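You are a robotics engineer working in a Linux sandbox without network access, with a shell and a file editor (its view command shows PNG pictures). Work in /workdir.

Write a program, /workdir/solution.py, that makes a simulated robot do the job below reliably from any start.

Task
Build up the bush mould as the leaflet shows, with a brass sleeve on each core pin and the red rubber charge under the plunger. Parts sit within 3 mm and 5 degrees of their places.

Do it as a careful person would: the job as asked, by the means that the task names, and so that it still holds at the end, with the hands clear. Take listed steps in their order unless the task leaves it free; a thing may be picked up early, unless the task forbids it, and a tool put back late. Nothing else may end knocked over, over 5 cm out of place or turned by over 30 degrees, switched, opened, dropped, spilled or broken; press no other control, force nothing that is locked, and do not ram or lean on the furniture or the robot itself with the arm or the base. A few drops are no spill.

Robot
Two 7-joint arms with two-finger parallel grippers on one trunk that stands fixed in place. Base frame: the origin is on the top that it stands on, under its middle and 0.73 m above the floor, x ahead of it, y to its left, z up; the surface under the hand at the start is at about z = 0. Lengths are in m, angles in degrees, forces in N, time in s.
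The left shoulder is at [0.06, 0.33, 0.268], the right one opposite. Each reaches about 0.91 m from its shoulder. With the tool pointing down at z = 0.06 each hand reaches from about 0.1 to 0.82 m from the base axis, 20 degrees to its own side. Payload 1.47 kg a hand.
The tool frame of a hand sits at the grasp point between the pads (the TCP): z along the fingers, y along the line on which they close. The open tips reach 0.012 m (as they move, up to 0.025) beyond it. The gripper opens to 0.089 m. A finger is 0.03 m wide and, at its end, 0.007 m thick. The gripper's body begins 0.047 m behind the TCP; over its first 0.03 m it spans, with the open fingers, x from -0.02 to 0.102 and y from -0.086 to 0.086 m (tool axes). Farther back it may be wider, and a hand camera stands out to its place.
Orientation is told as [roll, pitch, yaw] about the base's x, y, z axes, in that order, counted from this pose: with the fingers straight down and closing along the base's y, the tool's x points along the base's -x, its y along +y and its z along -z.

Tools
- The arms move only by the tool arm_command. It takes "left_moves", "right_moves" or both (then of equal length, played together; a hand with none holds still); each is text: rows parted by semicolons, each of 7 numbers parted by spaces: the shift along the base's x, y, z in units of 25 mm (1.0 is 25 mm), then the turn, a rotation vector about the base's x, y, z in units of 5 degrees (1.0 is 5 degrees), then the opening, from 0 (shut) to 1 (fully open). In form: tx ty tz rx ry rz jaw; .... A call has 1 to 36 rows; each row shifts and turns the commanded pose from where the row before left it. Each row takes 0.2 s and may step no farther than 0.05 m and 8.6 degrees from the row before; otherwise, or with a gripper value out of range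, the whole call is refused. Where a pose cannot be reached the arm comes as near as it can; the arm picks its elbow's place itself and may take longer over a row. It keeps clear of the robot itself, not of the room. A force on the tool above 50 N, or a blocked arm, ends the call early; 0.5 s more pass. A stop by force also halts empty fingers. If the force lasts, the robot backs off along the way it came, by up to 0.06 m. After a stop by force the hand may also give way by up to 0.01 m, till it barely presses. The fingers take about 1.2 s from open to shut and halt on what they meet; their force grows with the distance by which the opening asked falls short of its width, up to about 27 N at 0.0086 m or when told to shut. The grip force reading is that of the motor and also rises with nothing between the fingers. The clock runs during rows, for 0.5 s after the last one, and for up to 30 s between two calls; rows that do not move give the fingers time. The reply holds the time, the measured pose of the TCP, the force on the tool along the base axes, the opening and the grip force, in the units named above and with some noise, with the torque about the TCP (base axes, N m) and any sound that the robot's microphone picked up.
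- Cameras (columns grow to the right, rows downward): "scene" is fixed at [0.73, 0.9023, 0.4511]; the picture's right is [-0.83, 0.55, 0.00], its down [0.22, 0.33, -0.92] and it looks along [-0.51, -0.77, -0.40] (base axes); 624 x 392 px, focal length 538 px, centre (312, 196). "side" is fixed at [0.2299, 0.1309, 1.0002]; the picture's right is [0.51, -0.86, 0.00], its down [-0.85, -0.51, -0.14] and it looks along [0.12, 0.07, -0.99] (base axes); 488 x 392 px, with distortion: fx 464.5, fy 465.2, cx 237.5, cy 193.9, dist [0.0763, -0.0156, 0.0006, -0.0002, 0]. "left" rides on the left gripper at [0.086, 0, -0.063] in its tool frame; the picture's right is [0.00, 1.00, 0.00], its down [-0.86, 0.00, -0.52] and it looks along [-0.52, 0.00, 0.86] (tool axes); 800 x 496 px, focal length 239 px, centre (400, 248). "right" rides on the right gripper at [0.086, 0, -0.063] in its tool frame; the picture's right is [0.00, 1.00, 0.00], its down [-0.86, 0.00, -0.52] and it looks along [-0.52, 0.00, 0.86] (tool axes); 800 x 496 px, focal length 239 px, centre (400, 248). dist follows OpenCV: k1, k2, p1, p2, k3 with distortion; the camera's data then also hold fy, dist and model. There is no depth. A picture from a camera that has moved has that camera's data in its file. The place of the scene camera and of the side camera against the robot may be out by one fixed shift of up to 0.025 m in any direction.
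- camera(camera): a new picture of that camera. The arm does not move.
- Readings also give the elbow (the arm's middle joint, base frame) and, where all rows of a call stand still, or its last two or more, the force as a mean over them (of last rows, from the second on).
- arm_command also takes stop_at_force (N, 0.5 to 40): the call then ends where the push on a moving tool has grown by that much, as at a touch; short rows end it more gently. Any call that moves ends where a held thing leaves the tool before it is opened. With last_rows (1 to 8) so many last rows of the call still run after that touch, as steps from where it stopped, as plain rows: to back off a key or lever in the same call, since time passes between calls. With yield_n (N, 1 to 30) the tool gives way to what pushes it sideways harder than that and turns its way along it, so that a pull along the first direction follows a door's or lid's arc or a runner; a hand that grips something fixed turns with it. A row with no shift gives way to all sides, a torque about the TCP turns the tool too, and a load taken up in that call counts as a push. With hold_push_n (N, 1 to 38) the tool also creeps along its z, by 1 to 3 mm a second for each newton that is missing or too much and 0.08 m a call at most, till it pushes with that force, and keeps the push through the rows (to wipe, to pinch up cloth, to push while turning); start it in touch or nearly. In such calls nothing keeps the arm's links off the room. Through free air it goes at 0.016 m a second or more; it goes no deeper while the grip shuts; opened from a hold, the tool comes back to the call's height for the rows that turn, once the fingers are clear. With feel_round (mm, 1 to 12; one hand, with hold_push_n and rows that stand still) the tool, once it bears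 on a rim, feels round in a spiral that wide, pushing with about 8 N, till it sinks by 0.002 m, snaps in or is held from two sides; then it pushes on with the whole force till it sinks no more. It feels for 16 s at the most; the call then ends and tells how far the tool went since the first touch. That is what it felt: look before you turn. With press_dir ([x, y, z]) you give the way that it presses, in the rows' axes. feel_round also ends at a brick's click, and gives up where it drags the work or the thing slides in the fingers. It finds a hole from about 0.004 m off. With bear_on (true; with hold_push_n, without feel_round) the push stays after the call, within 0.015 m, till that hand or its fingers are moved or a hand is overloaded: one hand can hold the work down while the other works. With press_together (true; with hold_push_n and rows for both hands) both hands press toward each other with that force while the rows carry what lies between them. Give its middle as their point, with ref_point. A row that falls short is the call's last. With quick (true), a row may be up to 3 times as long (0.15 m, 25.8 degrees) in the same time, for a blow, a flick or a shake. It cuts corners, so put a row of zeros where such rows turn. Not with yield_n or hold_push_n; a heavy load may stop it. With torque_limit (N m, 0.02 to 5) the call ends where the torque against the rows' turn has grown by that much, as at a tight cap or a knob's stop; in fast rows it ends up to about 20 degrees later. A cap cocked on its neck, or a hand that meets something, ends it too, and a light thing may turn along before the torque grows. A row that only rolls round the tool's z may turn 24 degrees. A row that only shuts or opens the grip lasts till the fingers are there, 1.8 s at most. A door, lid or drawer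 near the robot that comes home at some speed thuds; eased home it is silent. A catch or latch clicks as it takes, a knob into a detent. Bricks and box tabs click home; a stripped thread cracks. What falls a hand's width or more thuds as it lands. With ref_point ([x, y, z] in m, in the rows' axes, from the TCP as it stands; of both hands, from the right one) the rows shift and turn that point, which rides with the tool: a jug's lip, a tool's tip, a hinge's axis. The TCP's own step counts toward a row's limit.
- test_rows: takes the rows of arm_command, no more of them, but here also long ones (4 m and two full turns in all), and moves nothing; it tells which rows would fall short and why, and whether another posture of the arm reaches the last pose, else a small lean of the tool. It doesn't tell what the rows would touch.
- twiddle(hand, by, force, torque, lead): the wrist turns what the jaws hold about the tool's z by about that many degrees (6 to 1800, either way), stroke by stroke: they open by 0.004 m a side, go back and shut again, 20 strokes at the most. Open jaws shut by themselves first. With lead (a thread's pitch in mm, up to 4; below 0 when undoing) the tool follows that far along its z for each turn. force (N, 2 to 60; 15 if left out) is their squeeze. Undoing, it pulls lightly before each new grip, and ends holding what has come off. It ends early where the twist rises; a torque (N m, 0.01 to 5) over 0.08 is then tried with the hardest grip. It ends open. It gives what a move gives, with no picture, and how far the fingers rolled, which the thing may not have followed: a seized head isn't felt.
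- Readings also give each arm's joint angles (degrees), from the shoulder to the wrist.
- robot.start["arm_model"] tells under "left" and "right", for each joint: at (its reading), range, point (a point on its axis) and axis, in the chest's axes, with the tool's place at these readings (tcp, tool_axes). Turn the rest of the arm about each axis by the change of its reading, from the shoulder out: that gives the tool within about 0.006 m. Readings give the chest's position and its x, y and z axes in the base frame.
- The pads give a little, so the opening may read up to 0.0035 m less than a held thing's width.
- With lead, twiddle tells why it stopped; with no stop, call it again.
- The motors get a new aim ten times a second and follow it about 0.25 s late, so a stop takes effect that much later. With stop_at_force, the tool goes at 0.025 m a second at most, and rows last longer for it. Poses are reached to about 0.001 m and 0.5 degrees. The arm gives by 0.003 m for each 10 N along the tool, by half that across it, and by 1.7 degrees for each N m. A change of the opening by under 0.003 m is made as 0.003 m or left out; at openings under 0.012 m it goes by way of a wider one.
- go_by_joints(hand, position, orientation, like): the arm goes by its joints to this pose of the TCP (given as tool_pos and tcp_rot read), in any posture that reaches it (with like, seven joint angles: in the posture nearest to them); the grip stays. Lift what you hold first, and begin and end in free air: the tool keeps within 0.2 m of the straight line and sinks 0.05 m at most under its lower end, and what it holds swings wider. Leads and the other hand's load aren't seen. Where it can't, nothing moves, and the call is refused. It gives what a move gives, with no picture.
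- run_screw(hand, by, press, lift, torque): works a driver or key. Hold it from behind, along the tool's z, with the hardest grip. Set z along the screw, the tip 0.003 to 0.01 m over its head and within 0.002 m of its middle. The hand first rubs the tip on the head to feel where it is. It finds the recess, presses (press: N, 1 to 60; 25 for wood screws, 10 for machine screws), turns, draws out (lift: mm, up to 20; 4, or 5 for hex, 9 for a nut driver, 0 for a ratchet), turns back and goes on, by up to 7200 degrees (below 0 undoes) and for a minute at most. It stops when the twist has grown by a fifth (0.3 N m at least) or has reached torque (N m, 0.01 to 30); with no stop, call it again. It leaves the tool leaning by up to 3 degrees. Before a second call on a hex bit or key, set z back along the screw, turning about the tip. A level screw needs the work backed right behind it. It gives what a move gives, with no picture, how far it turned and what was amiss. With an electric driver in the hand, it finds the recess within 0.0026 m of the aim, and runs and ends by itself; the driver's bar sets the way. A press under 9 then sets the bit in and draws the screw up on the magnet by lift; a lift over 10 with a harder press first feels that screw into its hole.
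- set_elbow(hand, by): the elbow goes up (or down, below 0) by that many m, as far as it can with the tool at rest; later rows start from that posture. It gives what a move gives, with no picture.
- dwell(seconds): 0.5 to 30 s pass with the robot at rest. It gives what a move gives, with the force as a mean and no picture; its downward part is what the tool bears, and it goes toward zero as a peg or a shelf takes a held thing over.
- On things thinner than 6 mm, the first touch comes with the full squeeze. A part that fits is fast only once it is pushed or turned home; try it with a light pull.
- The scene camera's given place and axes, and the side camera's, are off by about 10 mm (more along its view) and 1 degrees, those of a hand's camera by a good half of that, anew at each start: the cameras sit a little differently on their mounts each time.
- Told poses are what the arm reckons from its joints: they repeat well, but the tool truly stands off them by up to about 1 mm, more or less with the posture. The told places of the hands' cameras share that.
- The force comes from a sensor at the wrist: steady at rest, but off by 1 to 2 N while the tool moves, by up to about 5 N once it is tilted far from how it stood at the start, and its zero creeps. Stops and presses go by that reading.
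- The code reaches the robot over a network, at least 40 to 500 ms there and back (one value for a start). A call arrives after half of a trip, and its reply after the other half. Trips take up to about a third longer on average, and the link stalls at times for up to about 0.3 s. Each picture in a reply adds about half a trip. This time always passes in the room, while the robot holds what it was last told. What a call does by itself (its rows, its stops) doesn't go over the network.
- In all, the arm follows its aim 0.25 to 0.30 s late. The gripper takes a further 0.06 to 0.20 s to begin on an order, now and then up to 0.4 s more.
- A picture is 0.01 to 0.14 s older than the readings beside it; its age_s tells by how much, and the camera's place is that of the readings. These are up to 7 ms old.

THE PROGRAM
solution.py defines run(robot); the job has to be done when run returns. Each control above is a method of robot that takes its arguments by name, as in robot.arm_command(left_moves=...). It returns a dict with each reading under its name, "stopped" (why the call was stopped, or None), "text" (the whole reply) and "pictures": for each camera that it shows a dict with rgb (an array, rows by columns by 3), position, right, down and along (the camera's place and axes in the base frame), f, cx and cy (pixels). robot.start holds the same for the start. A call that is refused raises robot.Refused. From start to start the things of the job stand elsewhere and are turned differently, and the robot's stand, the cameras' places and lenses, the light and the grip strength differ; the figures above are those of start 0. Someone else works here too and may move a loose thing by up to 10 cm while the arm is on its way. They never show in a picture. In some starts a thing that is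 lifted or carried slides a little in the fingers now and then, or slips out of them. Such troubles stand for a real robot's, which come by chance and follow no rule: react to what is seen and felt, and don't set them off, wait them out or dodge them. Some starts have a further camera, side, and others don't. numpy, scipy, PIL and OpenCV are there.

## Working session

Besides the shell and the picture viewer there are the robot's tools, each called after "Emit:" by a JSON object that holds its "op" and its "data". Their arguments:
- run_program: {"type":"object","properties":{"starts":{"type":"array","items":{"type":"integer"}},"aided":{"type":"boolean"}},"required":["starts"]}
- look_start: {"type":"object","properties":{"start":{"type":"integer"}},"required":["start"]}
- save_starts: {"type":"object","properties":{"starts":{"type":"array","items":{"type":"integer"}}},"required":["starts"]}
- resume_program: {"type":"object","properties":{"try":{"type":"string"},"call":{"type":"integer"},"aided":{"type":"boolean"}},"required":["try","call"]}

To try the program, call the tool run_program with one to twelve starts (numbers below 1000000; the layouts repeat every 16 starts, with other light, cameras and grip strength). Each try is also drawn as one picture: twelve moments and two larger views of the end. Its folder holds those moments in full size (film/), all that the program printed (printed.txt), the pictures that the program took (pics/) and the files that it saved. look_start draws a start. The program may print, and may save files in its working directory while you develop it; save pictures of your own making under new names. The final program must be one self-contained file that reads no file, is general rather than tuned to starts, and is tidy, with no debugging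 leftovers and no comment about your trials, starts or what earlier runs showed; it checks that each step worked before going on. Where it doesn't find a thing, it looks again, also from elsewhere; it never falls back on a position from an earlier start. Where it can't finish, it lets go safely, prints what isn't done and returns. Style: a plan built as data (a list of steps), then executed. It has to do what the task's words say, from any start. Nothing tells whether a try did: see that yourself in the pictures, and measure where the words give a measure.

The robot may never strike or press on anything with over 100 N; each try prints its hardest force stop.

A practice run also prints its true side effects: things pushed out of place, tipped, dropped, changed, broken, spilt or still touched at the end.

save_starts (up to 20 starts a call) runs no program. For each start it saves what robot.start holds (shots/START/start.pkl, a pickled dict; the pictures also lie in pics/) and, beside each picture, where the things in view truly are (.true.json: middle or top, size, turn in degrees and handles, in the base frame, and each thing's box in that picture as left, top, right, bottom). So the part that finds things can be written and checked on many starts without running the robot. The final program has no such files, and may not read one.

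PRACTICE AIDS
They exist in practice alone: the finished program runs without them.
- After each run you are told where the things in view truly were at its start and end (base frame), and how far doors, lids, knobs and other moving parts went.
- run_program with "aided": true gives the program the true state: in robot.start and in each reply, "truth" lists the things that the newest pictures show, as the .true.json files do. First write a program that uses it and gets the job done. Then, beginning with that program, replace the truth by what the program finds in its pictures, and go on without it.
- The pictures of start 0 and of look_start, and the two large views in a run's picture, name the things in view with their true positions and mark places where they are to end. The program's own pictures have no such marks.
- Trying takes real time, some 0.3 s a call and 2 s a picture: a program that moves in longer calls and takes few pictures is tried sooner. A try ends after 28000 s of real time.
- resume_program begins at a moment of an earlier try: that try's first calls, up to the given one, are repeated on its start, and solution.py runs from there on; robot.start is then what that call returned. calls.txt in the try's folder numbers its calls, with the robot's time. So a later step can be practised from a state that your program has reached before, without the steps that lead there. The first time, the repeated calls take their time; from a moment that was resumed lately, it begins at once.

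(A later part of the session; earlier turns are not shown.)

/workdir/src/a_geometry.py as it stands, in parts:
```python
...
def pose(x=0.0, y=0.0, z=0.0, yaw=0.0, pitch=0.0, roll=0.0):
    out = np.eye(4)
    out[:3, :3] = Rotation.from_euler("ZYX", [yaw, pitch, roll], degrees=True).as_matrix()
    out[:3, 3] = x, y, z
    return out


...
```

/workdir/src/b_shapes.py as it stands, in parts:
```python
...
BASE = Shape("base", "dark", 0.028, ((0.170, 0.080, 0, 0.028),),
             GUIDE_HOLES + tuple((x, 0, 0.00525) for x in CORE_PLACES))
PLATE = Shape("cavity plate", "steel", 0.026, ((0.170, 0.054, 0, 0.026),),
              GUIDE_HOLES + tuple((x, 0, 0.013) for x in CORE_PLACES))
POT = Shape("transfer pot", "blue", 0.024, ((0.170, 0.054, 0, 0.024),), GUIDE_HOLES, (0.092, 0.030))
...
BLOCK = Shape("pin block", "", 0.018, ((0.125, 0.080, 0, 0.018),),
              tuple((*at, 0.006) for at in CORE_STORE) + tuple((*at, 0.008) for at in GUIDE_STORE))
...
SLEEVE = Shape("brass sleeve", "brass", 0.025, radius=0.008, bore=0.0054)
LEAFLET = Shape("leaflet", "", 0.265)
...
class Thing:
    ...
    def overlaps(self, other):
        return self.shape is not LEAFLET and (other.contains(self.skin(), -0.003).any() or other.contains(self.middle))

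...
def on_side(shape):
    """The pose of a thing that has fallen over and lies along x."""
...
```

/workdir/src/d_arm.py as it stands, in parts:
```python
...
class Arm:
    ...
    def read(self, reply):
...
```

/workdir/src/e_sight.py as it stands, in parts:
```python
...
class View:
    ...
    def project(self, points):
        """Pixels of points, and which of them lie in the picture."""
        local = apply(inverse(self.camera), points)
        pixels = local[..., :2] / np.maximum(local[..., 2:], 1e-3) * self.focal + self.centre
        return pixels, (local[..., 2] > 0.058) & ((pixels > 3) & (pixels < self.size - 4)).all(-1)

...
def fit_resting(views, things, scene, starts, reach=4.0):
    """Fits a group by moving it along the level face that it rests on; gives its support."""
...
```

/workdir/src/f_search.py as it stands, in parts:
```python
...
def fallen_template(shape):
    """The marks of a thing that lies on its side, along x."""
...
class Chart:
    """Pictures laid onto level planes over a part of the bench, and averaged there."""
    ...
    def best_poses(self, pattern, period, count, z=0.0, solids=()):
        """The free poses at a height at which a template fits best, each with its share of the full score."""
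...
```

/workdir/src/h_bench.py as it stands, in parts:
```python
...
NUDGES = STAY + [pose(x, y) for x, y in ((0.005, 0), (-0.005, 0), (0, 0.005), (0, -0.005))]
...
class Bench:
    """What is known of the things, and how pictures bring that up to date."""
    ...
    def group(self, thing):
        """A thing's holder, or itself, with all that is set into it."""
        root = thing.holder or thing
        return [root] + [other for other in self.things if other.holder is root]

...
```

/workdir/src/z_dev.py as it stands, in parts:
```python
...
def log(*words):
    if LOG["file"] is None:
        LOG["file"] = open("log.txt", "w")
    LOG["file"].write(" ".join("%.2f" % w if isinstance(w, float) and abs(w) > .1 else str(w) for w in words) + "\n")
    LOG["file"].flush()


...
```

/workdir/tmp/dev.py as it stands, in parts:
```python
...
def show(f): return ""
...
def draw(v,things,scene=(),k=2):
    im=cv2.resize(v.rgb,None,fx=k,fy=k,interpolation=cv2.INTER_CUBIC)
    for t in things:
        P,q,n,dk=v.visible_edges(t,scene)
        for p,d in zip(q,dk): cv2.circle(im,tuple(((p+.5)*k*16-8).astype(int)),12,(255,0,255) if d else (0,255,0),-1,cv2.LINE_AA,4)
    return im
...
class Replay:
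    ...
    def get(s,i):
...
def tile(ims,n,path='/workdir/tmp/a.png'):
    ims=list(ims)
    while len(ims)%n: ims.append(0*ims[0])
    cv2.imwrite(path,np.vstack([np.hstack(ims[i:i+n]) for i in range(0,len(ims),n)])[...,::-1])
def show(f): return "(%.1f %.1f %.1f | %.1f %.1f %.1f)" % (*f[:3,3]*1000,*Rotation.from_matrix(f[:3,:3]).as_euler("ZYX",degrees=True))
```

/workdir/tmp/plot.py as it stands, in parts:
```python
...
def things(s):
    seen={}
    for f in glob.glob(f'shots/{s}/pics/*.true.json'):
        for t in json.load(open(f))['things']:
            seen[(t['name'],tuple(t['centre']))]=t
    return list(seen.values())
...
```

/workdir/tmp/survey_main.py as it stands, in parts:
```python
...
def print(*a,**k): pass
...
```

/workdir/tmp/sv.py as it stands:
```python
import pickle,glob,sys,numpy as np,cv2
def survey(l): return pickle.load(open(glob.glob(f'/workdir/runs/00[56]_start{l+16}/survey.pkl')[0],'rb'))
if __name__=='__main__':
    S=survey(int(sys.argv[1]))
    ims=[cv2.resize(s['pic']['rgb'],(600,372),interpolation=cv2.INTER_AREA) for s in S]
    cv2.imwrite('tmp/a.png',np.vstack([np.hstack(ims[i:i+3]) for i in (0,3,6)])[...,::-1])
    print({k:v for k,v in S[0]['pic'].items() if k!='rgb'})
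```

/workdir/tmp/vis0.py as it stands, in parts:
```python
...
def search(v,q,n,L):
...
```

```bash
cd /workdir && sed -n 1,75p runs/013_start4/log.txt | cut -c1-230; for r in runs/01[0-3]_*; do echo $r $(grep -c '^elbow' $r/log.txt); done
```

```text
    0.0 l (443.7 486.6 293.7 | 0.0 0.0 0.0) F[0.0, 0.0, 0.0] T[0.0, 0.0, 0.0] w88.7 g0 j[28, 119, 152] 
    0.0 r (388.2 50.5 281.6 | 0.0 0.0 0.0) F[0.0, 0.0, 0.0] T[0.0, 0.0, 0.0] w88.7 g0 j[6, 102, -130] 
    2.1 r (387.7 50.1 380.0 | 0.0 -0.2 0.2) F[0.0, -0.1, 0.1] T[0.02, 0.0, 0.0] w12.7 g0 j[7, 85, -130] 
    4.3 l (443.6 486.9 379.7 | -0.1 0.1 -0.1) F[0.0, -0.2, -0.1] T[0.02, 0.0, 0.0] w12.7 g0 j[27, 104, 152] 
    7.9 r (310.6 -397.3 399.9 | 164.9 0.1 0.1) F[0.2, 0.1, -0.1] T[-0.01, 0.04, 0.0] w12.7 g0 j[0, 123, 0] 
    11.9 l (250.4 139.1 330.1 | 134.9 -0.1 0.2) F[0.5, 0.2, 0.2] T[-0.04, 0.07, 0.0] w12.7 g0 j[1, 135, -1] 
    13.3 l (250.5 139.2 330.2 | 135.0 0.3 -0.1) F[0.0, -0.1, 0.0] T[-0.01, -0.01, 0.0] w12.7 g0 j[2, 135, -1] 
    view 0
    16.7 l (326.0 377.5 329.7 | -169.8 -0.4 -0.2) F[0.0, -0.1, 0.2] T[0.01, 0.0, 0.0] w12.7 g0 j[-17, 134, 14] 
    view 1
    19.9 l (467.8 520.2 329.8 | -155.0 15.4 -0.1) F[0.5, 0.2, 0.2] T[-0.03, 0.09, 0.0] w12.7 g0 j[-32, 123, 12] 
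    view 2
elbow
    21.7 l (467.7 520.0 329.6 | -155.0 15.3 -0.1) F[0.5, -0.4, 0.2] T[0.06, 0.08, 0.02] w12.7 g0 j[-19, 123, 6] 
    25.1 l (572.3 239.7 329.9 | 170.0 14.9 0.2) F[0.3, -0.3, 0.2] T[0.04, 0.05, 0.01] w12.7 g0 j[-4, 109, 0] 
    view 3
    28.9 l (468.5 -38.2 330.0 | 137.9 14.8 -0.1) F[0.6, -0.1, 0.2] T[0.01, 0.11, -0.01] w12.7 g0 j[13, 102, 0] 
    view 4
    33.3 l (427.5 21.6 329.9 | 50.0 0.1 0.2) F[0.2, -0.1, 0.1] T[0.02, 0.02, 0.0] w12.7 g0 j[14, 100, -90] 
    view 5
    36.9 l (508.3 291.4 330.2 | 84.9 0.1 -0.0) F[0.4, -0.1, 0.4] T[0.02, 0.05, 0.0] w12.7 g0 j[-3, 106, -90] 
    view 6
    43.8 l (508.2 369.4 329.7 | -84.8 -0.1 -0.1) F[0.1, -0.3, 0.4] T[0.04, 0.02, 0.0] w12.7 g0 j[-1, 106, 90] 
    view 7
    47.4 l (475.1 90.1 329.6 | -120.2 0.3 -0.1) F[0.4, 0.2, 0.2] T[-0.03, 0.08, 0.0] w12.7 g0 j[17, 100, 90] 
    view 8
found base [255, 270, 14]u 0.90*0.75 [221, 269, 14]u 0.48*0.48 [289, 271, 14]u 0.46*0.49
found pin block [371, 163, 9]u 0.85*0.60 [398, 125, 9]u 0.40*0.47 [391, 192, 9]u 0.35*0.30
found leaflet [658, 61, 133]u 0.59*0.41 [713, 324, 132]u 0.18*0.34 [485, 257, 133]u 0.14*0.34
found transfer pot [608, 300, 12]u 0.92*0.82 [470, 367, 12]u 0.73*0.46 [582, 272, 12]u 0.43*0.45
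found cavity plate [470, 367, 13]u 0.88*0.72 [498, 387, 13]u 0.42*0.60 [443, 347, 13]u 0.41*0.58
found rubber charge [529, 175, 5]u 0.94*0.79 [545, 177, 6]u 0.36*0.51 [510, 172, 6]u 0.32*0.47
found plunger [488, 578, 14]u 0.77*0.68 [471, 581, 14]u 0.33*0.55 [507, 575, 14]u 0.29*0.56
found brass sleeve [529, 311, 12]u 0.82*0.70 [383, 458, 12]u 0.82*0.66 [335, 408, 12]u 0.82*0.63
found brass sleeve [383, 458, 12]u 0.82*0.66 [335, 408, 12]u 0.82*0.63 [808, 511, 12]u 0.43*0.37
found brass sleeve [335, 408, 12]u 0.82*0.63 [808, 511, 12]u 0.43*0.37 [758, 462, 12]u 0.40*0.36
grip left 0.90 (0.0 0.0 38.4 | 0.0 -14.0 0.0) 0.01 0.024 0
    80.3 l (235.6 275.2 188.3 | 163.0 0.0 0.1) F[0.3, -0.1, 0.2] T[0.01, 0.04, 0.01] w53.2 g0 j[-5, 168, 5] 
    view 9
    84.8 l (264.3 288.0 157.8 | 63.1 -0.2 0.1) F[0.3, -0.1, 0.3] T[0.0, 0.05, 0.0] w52.7 g0 j[-33, 168, -78] 
    view 10
elbow
    87.1 l (264.2 288.0 157.8 | 63.1 -0.2 0.1) F[0.1, -0.3, 0.3] T[0.03, 0.02, 0.0] w52.7 g0 j[-32, 168, -79] 
    89.8 l (246.4 288.9 162.3 | 112.6 0.1 0.0) F[0.3, -0.2, 0.1] T[0.02, 0.04, -0.01] w52.7 g0 j[-19, 171, -39] 
    view 11
    94.0 l (236.2 261.9 158.2 | -157.0 0.0 -0.4) F[0.5, 0.4, 0.3] T[-0.06, 0.08, 0.01] w52.7 g0 j[7, 172, 39] 
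    view 12
    97.7 l (255.6 250.4 164.0 | -87.2 0.2 0.2) F[0.0, 0.3, 0.0] T[-0.05, 0.01, 0.0] w52.7 g0 j[23, 168, 96] 
    view 13
calibrate left (5.6 -1.6 -1.8 | 0.5 0.3 0.3) (254.9 269.9 -0.0 | 2.2 -0.1 0.1) [0.91, 0.84, 0.82, 0.91, 0.9]
    103.6 l (326.7 154.9 125.6 | 140.0 -14.2 0.0) F[0.6, 0.0, 0.1] T[0.0, 0.07, 0.02] w24.0 g0 j[12, 143, -7] 
    view 14
seen pin block 0.86 (371.1 162.6 0.0 | -145.2 0.0 0.0) moved 0.6
    106.9 l (326.7 154.9 87.0 | 140.0 -14.2 0.0) F[0.6, 0.2, 0.4] T[-0.06, 0.07, 0.02] w24.0 g0 j[13, 146, -6] 
    view 15
seen pin block 0.83 (371.2 162.6 -0.0 | -145.1 0.0 0.0) moved 0.2
    110.6 l (326.6 155.3 59.0 | 140.1 -13.8 -0.2) F[0.3, 0.2, 0.0] T[-0.03, 0.04, 0.02] w24.0 g0 j[13, 147, -4] 
at pick (-0.4 -0.3 0.1 | -0.2 0.2 0.1)
    view 16
seen pin block 0.79 (371.2 162.3 -0.0 | -145.2 0.0 0.0) moved 0.4
    113.1 l (326.7 155.2 59.0 | 140.1 -13.8 -0.2) F[0.3, 0.5, 0.2] T[-0.07, 0.02, 0.02] w10.0 g28 j[13, 147, -4] 
    115.4 l (326.9 155.4 139.8 | 140.1 -13.6 -0.2) F[0.5, 0.1, 0.1] T[-0.03, 0.06, 0.02] w0.0 g22 j[12, 143, -7] stopped in row 9 (left hand): the held thing left the tool; the commanded pose is now the measured one
STOPPED stopped in row 9 (left hand): the held thing left the tool; the commanded pose is now the measured one
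SETBACK the hand was stopped on its way up
    117.2 l (326.7 155.4 140.2 | 140.1 -13.8 -0.2) F[0.3, 0.4, 0.3] T[-0.07, 0.03, 0.01] w10.0 g0 j[12, 142, -7] 
    119.1 l (274.8 118.2 179.4 | 147.1 0.2 -0.2) F[0.6, 0.3, 0.3] T[-0.05, 0.09, 0.0] w10.0 g0 j[17, 153, 3] 
    view 17
    123.3 l (385.4 141.3 160.4 | 56.8 0.0 0.3) F[0.4, -0.1, 0.4] T[0.0, 0.06, 0.0] w10.0 g0 j[-4, 142, -92] 
    view 18
    130.0 l (262.8 174.4 159.9 | -123.2 0.0 0.1) F[0.4, 0.2, 0.4] T[-0.04, 0.06, 0.0] w10.0 g0 j[27, 162, 76] 
    view 19
seen base 0.91 (255.0 269.9 0.0 | 2.2 0.0 0.0) moved 0.1
seen pin block 0.83 (371.4 162.8 -0.0 | -145.2 0.0 0.0) moved 0.6
in socket core pin (0.1 -0.2 0.8 | -0.0 -0.0 0.1) 0.77
in socket core pin (0.0 0.0 3.8 | -0.0 0.0 -0.0) 0.13
runs/010_start12 5
runs/010_start13 2
runs/010_start7 6
runs/010_start9 4
runs/011_start2 18
runs/011_start4 15
runs/011_start6 5
runs/012_start2 14
runs/012_start4 8
runs/013_start13 16
runs/013_start2 11
runs/013_start4 85
runs/013_start6 10
```

```bash
cd /workdir && grep -nE " [lr] \(" runs/013_start4/log.txt | awk '{for(i=1;i<=NF;i++) if($i ~ /^j\[/){j=$i; gsub(/[j\[,]/,"",j); if ((j>45||j<-45) && c<14){print; c++}}}' | cut -c1-150; sed -n 690,735p runs/013_start4/log.txt | cut -c1-150
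```

```text
2:    0.0 r (388.2 50.5 281.6 | 0.0 0.0 0.0) F[0.0, 0.0, 0.0] T[0.0, 0.0, 0.0] w88.7 g0 j[6, 102, -130] 
3:    2.1 r (387.7 50.1 380.0 | 0.0 -0.2 0.2) F[0.0, -0.1, 0.1] T[0.02, 0.0, 0.0] w12.7 g0 j[7, 85, -130] 
9:    16.7 l (326.0 377.5 329.7 | -169.8 -0.4 -0.2) F[0.0, -0.1, 0.2] T[0.01, 0.0, 0.0] w12.7 g0 j[-17, 134, 14] 
11:    19.9 l (467.8 520.2 329.8 | -155.0 15.4 -0.1) F[0.5, 0.2, 0.2] T[-0.03, 0.09, 0.0] w12.7 g0 j[-32, 123, 12] 
14:    21.7 l (467.7 520.0 329.6 | -155.0 15.3 -0.1) F[0.5, -0.4, 0.2] T[0.06, 0.08, 0.02] w12.7 g0 j[-19, 123, 6] 
15:    25.1 l (572.3 239.7 329.9 | 170.0 14.9 0.2) F[0.3, -0.3, 0.2] T[0.04, 0.05, 0.01] w12.7 g0 j[-4, 109, 0] 
21:    36.9 l (508.3 291.4 330.2 | 84.9 0.1 -0.0) F[0.4, -0.1, 0.4] T[0.02, 0.05, 0.0] w12.7 g0 j[-3, 106, -90] 
23:    43.8 l (508.2 369.4 329.7 | -84.8 -0.1 -0.1) F[0.1, -0.3, 0.4] T[0.04, 0.02, 0.0] w12.7 g0 j[-1, 106, 90] 
40:    84.8 l (264.3 288.0 157.8 | 63.1 -0.2 0.1) F[0.3, -0.1, 0.3] T[0.0, 0.05, 0.0] w52.7 g0 j[-33, 168, -78] 
43:    87.1 l (264.2 288.0 157.8 | 63.1 -0.2 0.1) F[0.1, -0.3, 0.3] T[0.03, 0.02, 0.0] w52.7 g0 j[-32, 168, -79] 
44:    89.8 l (246.4 288.9 162.3 | 112.6 0.1 0.0) F[0.3, -0.2, 0.1] T[0.02, 0.04, -0.01] w52.7 g0 j[-19, 171, -39] 
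46:    94.0 l (236.2 261.9 158.2 | -157.0 0.0 -0.4) F[0.5, 0.4, 0.3] T[-0.06, 0.08, 0.01] w52.7 g0 j[7, 172, 39] 
68:    123.3 l (385.4 141.3 160.4 | 56.8 0.0 0.3) F[0.4, -0.1, 0.4] T[0.0, 0.06, 0.0] w10.0 g0 j[-4, 142, -92] 
81:    150.8 l (274.6 118.7 180.9 | 146.8 0.1 -0.2) F[0.5, -0.1, 0.5] T[0.01, 0.07, 0.0] w10.0 g0 j[-10, 153, 17] 
    view 128
in socket guide pin (-0.0 0.0 -2.8 | -0.0 -0.0 -0.0) 0.15
in socket guide pin (0.0 0.0 -3.0 | -0.0 0.0 -0.0) 0.40
in socket guide pin (-0.0 -0.0 -0.0 | -0.0 -0.0 0.0) 0.017728124936972026
close guide pin [361, 129, 33]u 0.40*0.60 [407, 160, 36]uS 0.15*0.60 [324, 272, 42]uS 0.02*0.60
elbow
    971.3 r (441.2 -103.2 196.7 | -56.6 0.1 14.9) F[0.3, -0.3, 0.9] T[0.02, 0.07, 0.0] w10.0 g0 j[148, 140, -84] 
    976.2 r (436.2 -96.3 200.2 | -140.3 29.9 0.0) F[0.4, -0.4, 0.6] T[0.02, 0.08, 0.02] w10.0 g0 j[157, 153, -4] 
    view 129
elbow
    977.8 r (436.2 -96.3 200.1 | -140.3 29.8 0.0) F[0.4, -0.3, 0.7] T[0.01, 0.1, 0.01] w10.0 g0 j[157, 153, -4] 
    983.0 r (529.0 84.6 219.0 | 129.7 0.0 0.0) F[0.4, -0.1, 0.9] T[0.01, 0.06, -0.03] w10.0 g0 j[150, 74, 82] 
    view 130
elbow
    984.9 r (529.1 84.8 219.5 | 129.7 0.0 0.0) F[0.2, -0.3, 0.9] T[0.04, 0.04, -0.02] w10.0 g0 j[163, 74, 87] 
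    991.4 r (492.4 1.5 169.7 | -50.3 -0.2 -15.0) F[0.4, -0.2, 0.7] T[0.04, 0.04, -0.03] w10.0 g0 j[150, 84, -101] 
    view 131
in socket guide pin (0.0 0.0 -2.0 | -0.0 0.0 -0.0) 0.15
in socket guide pin (0.0 -0.1 4.1 | 0.0 0.0 0.1) 0.28
in socket guide pin (-0.0 -0.0 0.0 | -0.0 -0.0 0.0) 0.020634187660734143
close guide pin [360, 129, 40]u 0.28*0.60 [496, 32, 7]l 0.38*0.32 [514, 48, 7]l 0.39*0.30
elbow
    996.1 r (492.4 1.4 169.8 | -50.4 -0.2 -15.0) F[0.3, -0.1, 0.8] T[0.03, 0.03, -0.02] w10.0 g0 j[159, 84, -98] 
    1000.0 r (411.2 57.9 180.5 | -125.5 0.2 0.1) F[0.2, -0.5, 0.8] T[0.07, 0.03, -0.02] w10.0 g0 j[137, 109, -16] 
    view 132
elbow
    1001.5 r (411.2 57.9 180.5 | -125.4 0.2 0.0) F[0.1, -0.5, 0.8] T[0.07, 0.02, -0.02] w10.0 g0 j[137, 109, -16] 
    1005.3 r (392.8 168.8 159.3 | 144.1 0.0 0.0) F[0.2, -0.4, 0.9] T[0.05, 0.04, -0.02] w10.0 g0 j[131, 89, 74] 
    view 133
elbow
    1007.1 r (392.8 168.8 159.3 | 144.2 0.0 0.0) F[0.3, -0.4, 1.0] T[0.06, 0.06, -0.01] w10.0 g0 j[150, 90, 82] 
    1013.4 r (356.1 48.1 159.4 | -35.6 0.1 -0.0) F[0.3, -0.4, 0.8] T[0.05, 0.06, -0.02] w10.0 g0 j[149, 121, -96] 
    view 134
seen pin block 0.74 (370.3 163.5 0.0 | -145.3 0.0 0.0) moved 0.2
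in socket guide pin (-0.0 -0.0 -0.1 | 0.0 -0.0 0.0) 0.08840963416797021
in socket guide pin (0.2 -0.0 4.9 | -0.0 0.2 0.0) 0.15
in socket guide pin (0.0 0.0 -0.1 | -0.0 0.0 -0.0) 0.07971142789783241
close guide pin [374, 109, 25]l 0.41*0.36 [360, 129, 41]u 0.15*0.60 [389, 85, 7]l 0.24*0.29
elbow
    1018.0 r (356.1 48.2 159.4 | -35.6 0.1 -0.0) F[0.2, -0.3, 0.9] T[0.05, 0.03, -0.03] w10.0 g0 j[149, 121, -96] 
    1023.6 r (309.9 -397.3 399.4 | 164.7 0.0 0.1) F[0.3, -0.3, 0.9] T[0.03, 0.06, -0.02] w10.0 g0 j[154, 121, 28] 
elbow
    1025.2 l (187.1 601.8 399.1 | -115.1 0.1 0.0) F[0.3, 0.2, 0.1] T[-0.04, 0.03, -0.01] w22.7 g0 j[-12, 118, 8] 
    1030.4 l (249.9 139.7 329.9 | 134.8 0.3 0.0) F[0.4, 0.4, 0.2] T[-0.08, 0.03, -0.01] w22.7 g0 j[25, 134, -22] 
    view 135
    1033.8 l (326.3 376.8 329.2 | -170.0 -0.2 0.1) F[0.4, 0.0, 0.0] T[-0.03, 0.04, 0.01] w22.7 g0 j[8, 135, -7] 
```

```bash
cd /workdir && cat > tmp/elbows.py <<'E'
import re,sys
for run in sys.argv[1:]:
    L=open(run+'/log.txt').read().splitlines()
    last={'l':0,'r':0};prev={}
    for i,l in enumerate(L):
        m=re.search(r' ([lr]) \(.*j\[(-?\d+), (-?\d+), (-?\d+)\]',l)
        if m:
            a=m.group(1);j=int(m.group(2))
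            if abs(j)>45 and abs(last[a])<=45:
                print(run,i+1);print('  ',prev.get(a,'')[:130]);print('  ',l[:130])
            last[a]=j;prev[a]=l
E
python tmp/elbows.py runs/01[0-3]_* | sed -e 's/F\[.*\] w/w/' | head -80
```

```text
runs/010_start13 1
   
       0.0 l (550.4 330.0 259.0 | 0.0 -0.1 0.0) w88.8 g0 j[-86, 106, -153] 
runs/010_start7 446
       544.0 l (763.1 -64.7 132.0 | 178.7 27.8 -0.1) w54.1 g24 j[-10, 43, 36] 
       549.1 l (417.0 -34.5 133.1 | 98.8 27.8 0.0) w54.1 g25 j[60, 136, -64] 
runs/011_start2 188
       264.2 l (263.7 32.5 35.8 | 120.0 -6.8 0.1) w14.8 g27 j[42, 145, 4] 
       267.1 l (264.1 32.2 133.8 | 120.0 -7.2 0.2) w14.8 g28 j[46, 140, -12] 
runs/011_start6 2
   
       0.0 r (430.7 -169.2 300.8 | 0.1 -0.1 0.0) w88.9 g0 j[-49, 120, -140] 
runs/012_start2 198
       7.3 r (310.9 -397.2 399.9 | 165.0 0.0 0.0) w13.6 g0 j[0, 122, 0] 
       269.3 r (216.4 197.7 304.4 | -106.8 30.1 0.2) w53.6 g0 j[46, 123, -8] 
runs/012_start2 261
       366.4 r (339.0 432.3 153.7 | -104.6 28.0 -0.2) w10.0 g28 j[20, 48, 0] 
       369.8 r (247.2 376.0 154.1 | -41.3 28.2 0.2) w10.0 g28 j[47, 58, -64] 
runs/012_start2 283
       384.9 r (245.8 374.5 106.8 | -41.3 28.2 0.2) w18.0 g0 j[45, 62, -65] 
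       387.1 r (245.8 374.8 127.6 | -41.3 28.2 0.2) w18.0 g0 j[46, 61, -65] 
runs/012_start4 208
       285.6 l (330.9 157.6 127.9 | 11.6 -44.9 0.1) w10.0 g28 j[7, 170, -59] 
       292.8 l (246.8 401.0 130.9 | 119.9 44.8 0.1) w10.0 g28 j[-68, 171, -99] 
runs/012_start4 215
       296.4 l (247.1 401.4 131.8 | 120.1 45.2 -0.4) w10.0 g28 j[-42, 171, -123] 
       301.5 l (247.6 401.5 42.9 | 119.9 44.8 0.1) w10.0 g28 j[-60, 171, -148] 
runs/013_start13 1
   
       0.0 l (550.4 330.0 259.0 | 0.0 -0.1 0.0) w88.8 g0 j[-86, 106, -153] 
runs/013_start2 470
       585.6 l (288.2 404.3 158.8 | -67.2 0.2 0.1) w10.0 g0 j[16, 165, 84] 
       596.1 l (324.1 459.8 125.1 | 129.7 52.2 0.2) w42.0 g0 j[-91, 158, -78] 
runs/013_start2 905
       1122.0 l (319.8 463.0 179.5 | -140.9 0.1 -0.3) w55.6 g0 j[-20, 155, 24] 
       1125.9 l (332.7 574.7 160.2 | 129.0 -0.1 0.3) w55.6 g0 j[-53, 143, -74] 
runs/013_start4 242
       7.9 r (310.6 -397.3 399.9 | 164.9 0.1 0.1) w12.7 g0 j[0, 123, 0] 
       350.8 r (224.6 176.9 181.2 | -108.0 29.9 0.0) w52.7 g0 j[46, 137, 3] 
runs/013_start4 290
       423.0 r (199.7 143.5 123.4 | -40.2 60.3 -0.1) w18.7 g0 j[-2, 126, -140] 
       431.2 r (179.9 159.9 124.0 | -145.2 -0.1 -0.2) w24.0 g0 j[114, 116, 18] 
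runs/013_start4 491
       690.5 l (340.7 483.6 127.6 | -118.5 -37.9 0.0) w14.7 g28 j[-19, 126, 14] 
       698.6 l (316.0 401.9 127.7 | 100.5 52.7 0.4) w14.7 g28 j[-86, 152, -114] 
runs/013_start4 502
       711.8 l (316.3 401.6 29.5 | 99.8 52.5 -0.1) w24.0 g0 j[-45, 146, -172] 
       714.8 l (316.0 402.0 125.7 | 99.8 52.5 -0.2) w24.0 g0 j[-49, 149, -149] 
runs/013_start4 684
       946.8 r (447.0 -146.9 201.9 | -146.5 30.1 -0.2) w10.0 g0 j[24, 154, -37] 
       954.5 r (560.7 23.5 300.1 | 123.2 -0.1 0.4) w10.0 g0 j[116, 62, 73] 
runs/013_start4 806
       1208.2 l (551.8 107.8 170.7 | 63.6 -0.4 -30.0) w22.7 g0 j[23, 136, -91] 
       1217.2 l (399.7 141.5 158.9 | -116.4 0.0 -0.1) w22.7 g0 j[74, 136, 54] 
runs/013_start4 958
       1440.5 l (571.3 240.4 329.2 | 170.1 14.8 0.2) w40.0 g0 j[38, 59, -167] 
       1443.9 l (469.0 -38.3 330.5 | 138.0 14.9 -0.1) w40.0 g0 j[53, 37, -165] 
runs/013_start4 970
       1453.1 l (324.6 67.8 180.1 | 144.6 -0.3 0.1) w40.0 g0 j[27, 109, -164] 
       1455.8 l (391.5 77.0 168.0 | 89.4 0.3 -0.0) w40.0 g0 j[101, 107, -175] 
runs/013_start4 978
       1462.1 l (324.8 68.3 179.8 | 144.5 -0.1 0.0) w40.0 g0 j[32, 109, -162] 
       1464.8 l (391.5 76.3 166.9 | 89.4 0.0 -0.2) w40.0 g0 j[100, 107, -175] 
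runs/013_start4 986
       1471.1 l (324.5 68.0 180.5 | 144.2 0.3 -0.2) w40.0 g0 j[38, 110, -160] 
       1473.7 l (392.5 76.0 167.1 | 89.7 0.3 -0.1) w40.0 g0 j[100, 107, -175] 
runs/013_start4 994
       1480.0 l (324.6 69.1 180.4 | 144.5 0.0 0.0) w40.0 g0 j[38, 109, -160] 
       1482.5 l (391.7 76.2 167.4 | 89.3 -0.2 -0.3) w40.0 g0 j[100, 107, -175] 
runs/013_start4 1002
       1488.9 l (324.4 68.3 179.6 | 144.7 0.0 0.1) w40.0 g0 j[36, 109, -160] 
       1491.5 l (392.3 76.5 167.9 | 89.3 0.2 -0.2) w40.0 g0 j[100, 107, -176] 
runs/013_start4 1010
       1497.9 l (325.1 68.2 180.1 | 144.8 0.0 0.3) w40.0 g0 j[32, 109, -162] 
       1500.6 l (392.8 76.3 167.7 | 89.5 0.3 0.1) w40.0 g0 j[100, 106, -176] 
runs/013_start4 1018
       1506.9 l (324.6 68.7 180.1 | 144.6 -0.1 -0.5) w40.0 g0 j[34, 109, -160] 
       1509.5 l (392.0 75.6 167.8 | 89.4 0.3 0.1) w40.0 g0 j[100, 106, -176] 
runs/013_start4 1026
       1516.0 l (324.0 68.4 180.9 | 144.9 0.1 -0.2) w40.0 g0 j[29, 109, -162] 
```

```bash
cd /workdir && grep -nE "view |^seek|^close|^seen|INJECT" runs/013_start13/log.txt | awk '/INJECTED DROP brass/{f=1} f' | head -22 | cut -c1-150; grep -nE "view |^seek|^close|^seen|INJECT|^grip|SETB" runs/013_start4/log.txt | awk '/INJECTED DROP guide/{f=1} f' | head -60 | cut -c1-130 | tr '\n' ';' | sed -e 's/[0-9]*:    view /v/g' | tr ';' '\n' | paste -sd' ' | fold -w 220
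```

```text
240:INJECTED DROP brass sleeve
245:    view 52
247:    view 53
249:    view 54
253:seek brass sleeve [609, 212, 8]l 0.76*0.62 [606, 208, 12]u 0.39*0.68 [526, 1, 44]u 0.23*0.60
255:    view 55
257:    view 56
259:    view 57
263:close brass sleeve [555, -17, 44]u 0.18*0.60 [584, -34, 41]uS 0.17*0.60 [526, 1, 44]u 0.16*0.60
265:    view 58
267:    view 59
269:    view 60
273:close brass sleeve [584, -34, 44]u 0.17*0.60 [555, -17, 44]u 0.17*0.60 [526, 1, 41]uS 0.15*0.60
277:    view 61
279:    view 62
281:    view 63
282:seen pin block 0.80 (359.7 47.4 -0.0 | -175.0 0.0 0.0) moved 0.6
286:close brass sleeve [355, -47, 38]u 0.34*0.39 [584, -34, 41]uS 0.22*0.60 [356, -40, 34]l 0.29*0.34
288:    view 64
290:    view 65
294:    view 66
298:    view 67
572:INJECTED DROP guide pin 573:SETBACK dropped for the test v107 v108 v109 585:seen pin block 0.83 (371.4 163.0 0.0 | -145.3 0.0 0.0) moved 0.9 589:seek guide pin [375, 107, 25]l 0.52*0.43 [185, 266, 42]uS 0.26*0.60 [43
1, 328, 33]l 0.40*0.37 v110 v111 v112 598:seen pin block 0.85 (371.3 162.9 0.0 | -145.3 0.0 0.0) moved 0.2 602:close guide pin [376, 107, 25]l 0.61*0.44 [185, 266, 42]uS 0.20*0.60 [361, 128, 36]uS 0.16*0.60 603:grip left
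 1.19 (0.0 0.0 55.4 | 0.0 -14.0 0.0) 0.014 0.028 0 v113 606:seen pin block 0.79 (370.8 162.6 0.0 | -145.1 0.0 0.0) moved 0.8 v114 609:seen pin block 0.80 (370.7 162.4 0.0 | -145.1 0.0 0.0) moved 0.3 v115 613:seen pin blo
ck 0.83 (371.1 162.1 0.0 | -145.0 0.0 0.0) moved 0.6 v116 v117 623:seen base 0.77 (254.9 269.3 0.0 | 2.4 0.0 0.0) moved 0.9 v118 628:seen base 0.75 (254.7 269.3 0.0 | 2.4 0.0 0.0) moved 0.3 v119 634:seen base 0.74 (255.1
 268.6 0.0 | 2.2 0.0 0.0) moved 1.0 v120 639:seen base 0.75 (255.0 268.9 0.0 | 2.4 0.0 0.0) moved 0.5 642:grip right 2.05 (-10.9 0.0 19.5 | 0.0 -38.0 0.0) 0.014 0.04 0.0 v121 650:seen guide pin 0.53 (391.5 77.8 25.0 | 12
0.2 90.0 0.0) moved 1.3 v122 655:seen guide pin 0.55 (390.9 77.6 25.0 | 119.9 90.0 0.0) moved 0.5 661:SETBACK the grip missed v123 v124 v125 675:seen pin block 0.74 (370.4 163.5 0.0 | -145.3 0.0 0.0) moved 1.8 679:seek g
uide pin [521, -26, 7]l 0.52*0.52 [496, 31, 7]l 0.40*0.40 [374, 109, 25]l 0.43*0.37 v126 v127 v128 694:close guide pin [361, 129, 33]u 0.40*0.60 [407, 160, 36]uS 0.15*0.60 [324, 272, 42]uS 0.02*0.60 v129 v130 v131 710:cl
ose guide pin [360, 129, 40]u 0.28*0.60 [496, 32, 7]l 0.38*0.32 [514, 48, 7]l 0.39*0.30 v132 v133 v134 723:seen pin block 0.74 (370.3 163.5 0.0 | -145.3 0.0 0.0) moved 0.2 727:close guide pin [374, 109, 25]l 0.41*0.36 [3
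60, 129, 41]u 0.15*0.60 [389, 85, 7]l 0.24*0.29 v135 v136 v137 v138 v139 v140 v141 v142
```

```bash
cd /workdir && cat > tmp/t40.py <<'E'
exec(open('/workdir/tmp/dev.py').read())
ims=[]
for run,ids,at in (('013_start13',(55,56,57),(0.609,0.212,0.008)),('013_start4',(110,111,112),(0.376,0.107,0.025)),('013_start4',(132,133,134),(0.376,0.107,0.025))):
    R=Replay(run)
    for i in ids:
        v,sc,h=R.get(i)
        im=draw(v,[t for t in sc if t.shape is not LEAFLET],sc,3)
        p=(v.project(np.array([at]))[0][0]*3).astype(int)
        im=cv2.copyMakeBorder(im,300,300,300,300,cv2.BORDER_CONSTANT)
        ims.append(im[p[1]+300-170:p[1]+300+170,p[0]+300-220:p[0]+300+220])
tile(ims,3)
E
python tmp/t40.py
```

```text
(no output)
```

View /workdir/tmp/a.png

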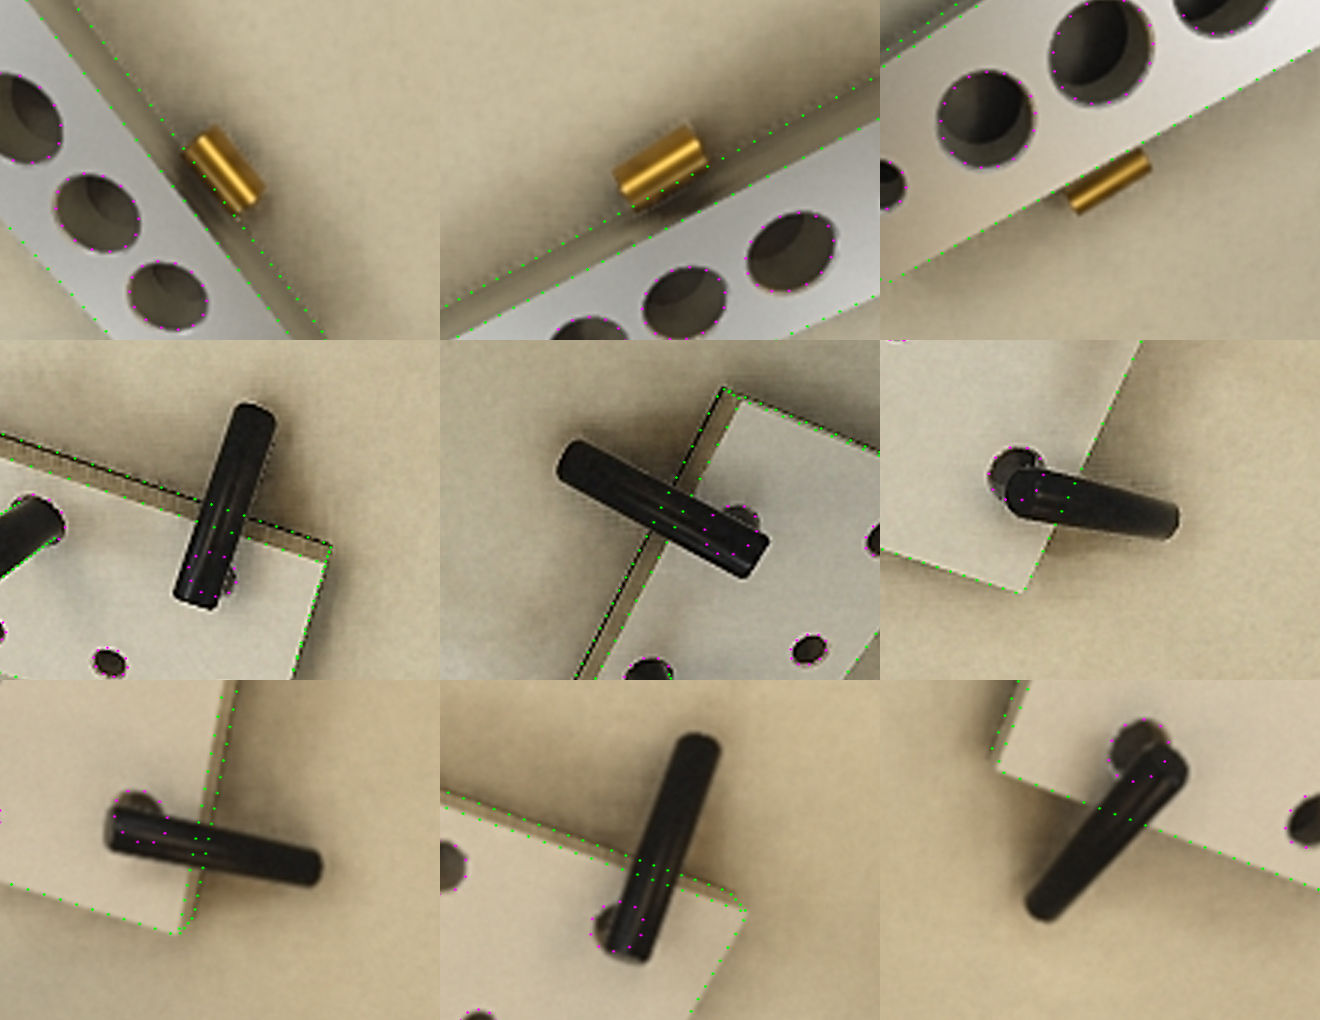

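```bash
cd /workdir && cat > tmp/t41.py <<'E'
exec(open('/workdir/tmp/dev.py').read())
def bench_of(sc,shape):
    b=Bench();b.things=sc;b.missing=[]
    b.base=next(t for t in sc if t.shape is BASE);b.block=next(t for t in sc if t.shape is BLOCK);b.pot=next(t for t in sc if t.shape is POT)
    t=Thing(shape,pose());b.things.append(t);b.missing=[t]
    return b,t
if __name__=='__main__':
    R=Replay('013_start13');V=[R.get(i)[0] for i in (55,56,57)]
    b,t=bench_of(R.get(55)[1],SLEEVE)
    at=np.array([.609,.212]);ch=Chart(V,(at-.03,at+.03),.0015)
    solids=[o for o in b.scene if o.shape is not LEAFLET]
    for f,s in ch.best_poses(fallen_template(SLEEVE),180,3,0.0,solids):
        t.pose=f@on_side(SLEEVE);sh=fit_resting(V,[t],b.scene,NUDGES);print(show(f),s,sh,t.middle,[o.shape.name for o in solids if t.overlaps(o)])
    for f,s in ch.best_poses(fallen_template(SLEEVE),180,3,0.0,()): print(show(f),s)
    print([(o.shape.name,show(o.pose)) for o in solids if o.shape is PLATE])
E
python tmp/t41.py
```

```text
(609.5 211.0 0.0 | 26.7 0.0 0.0) 0.5622877677281698 0.7810090589593267 [0.607 0.217 0.008] ['cavity plate']
(594.5 212.5 0.0 | 140.0 0.0 0.0) 0.1972449819246928 0.4695649288760511 [0.599 0.215 0.008] ['cavity plate']
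(624.5 211.0 0.0 | 13.3 0.0 0.0) 0.11314692596594493 0.3092663944315034 [0.619 0.21  0.008] []
(609.5 211.0 0.0 | 26.7 0.0 0.0) 0.5622877677281698
(578.0 229.0 0.0 | 20.0 0.0 0.0) 0.2288599146736993
(612.5 241.0 0.0 | 20.0 0.0 0.0) 0.21999734971258378
[('cavity plate', '(608.3 250.2 0.0 | 19.4 0.0 0.0)')]
```

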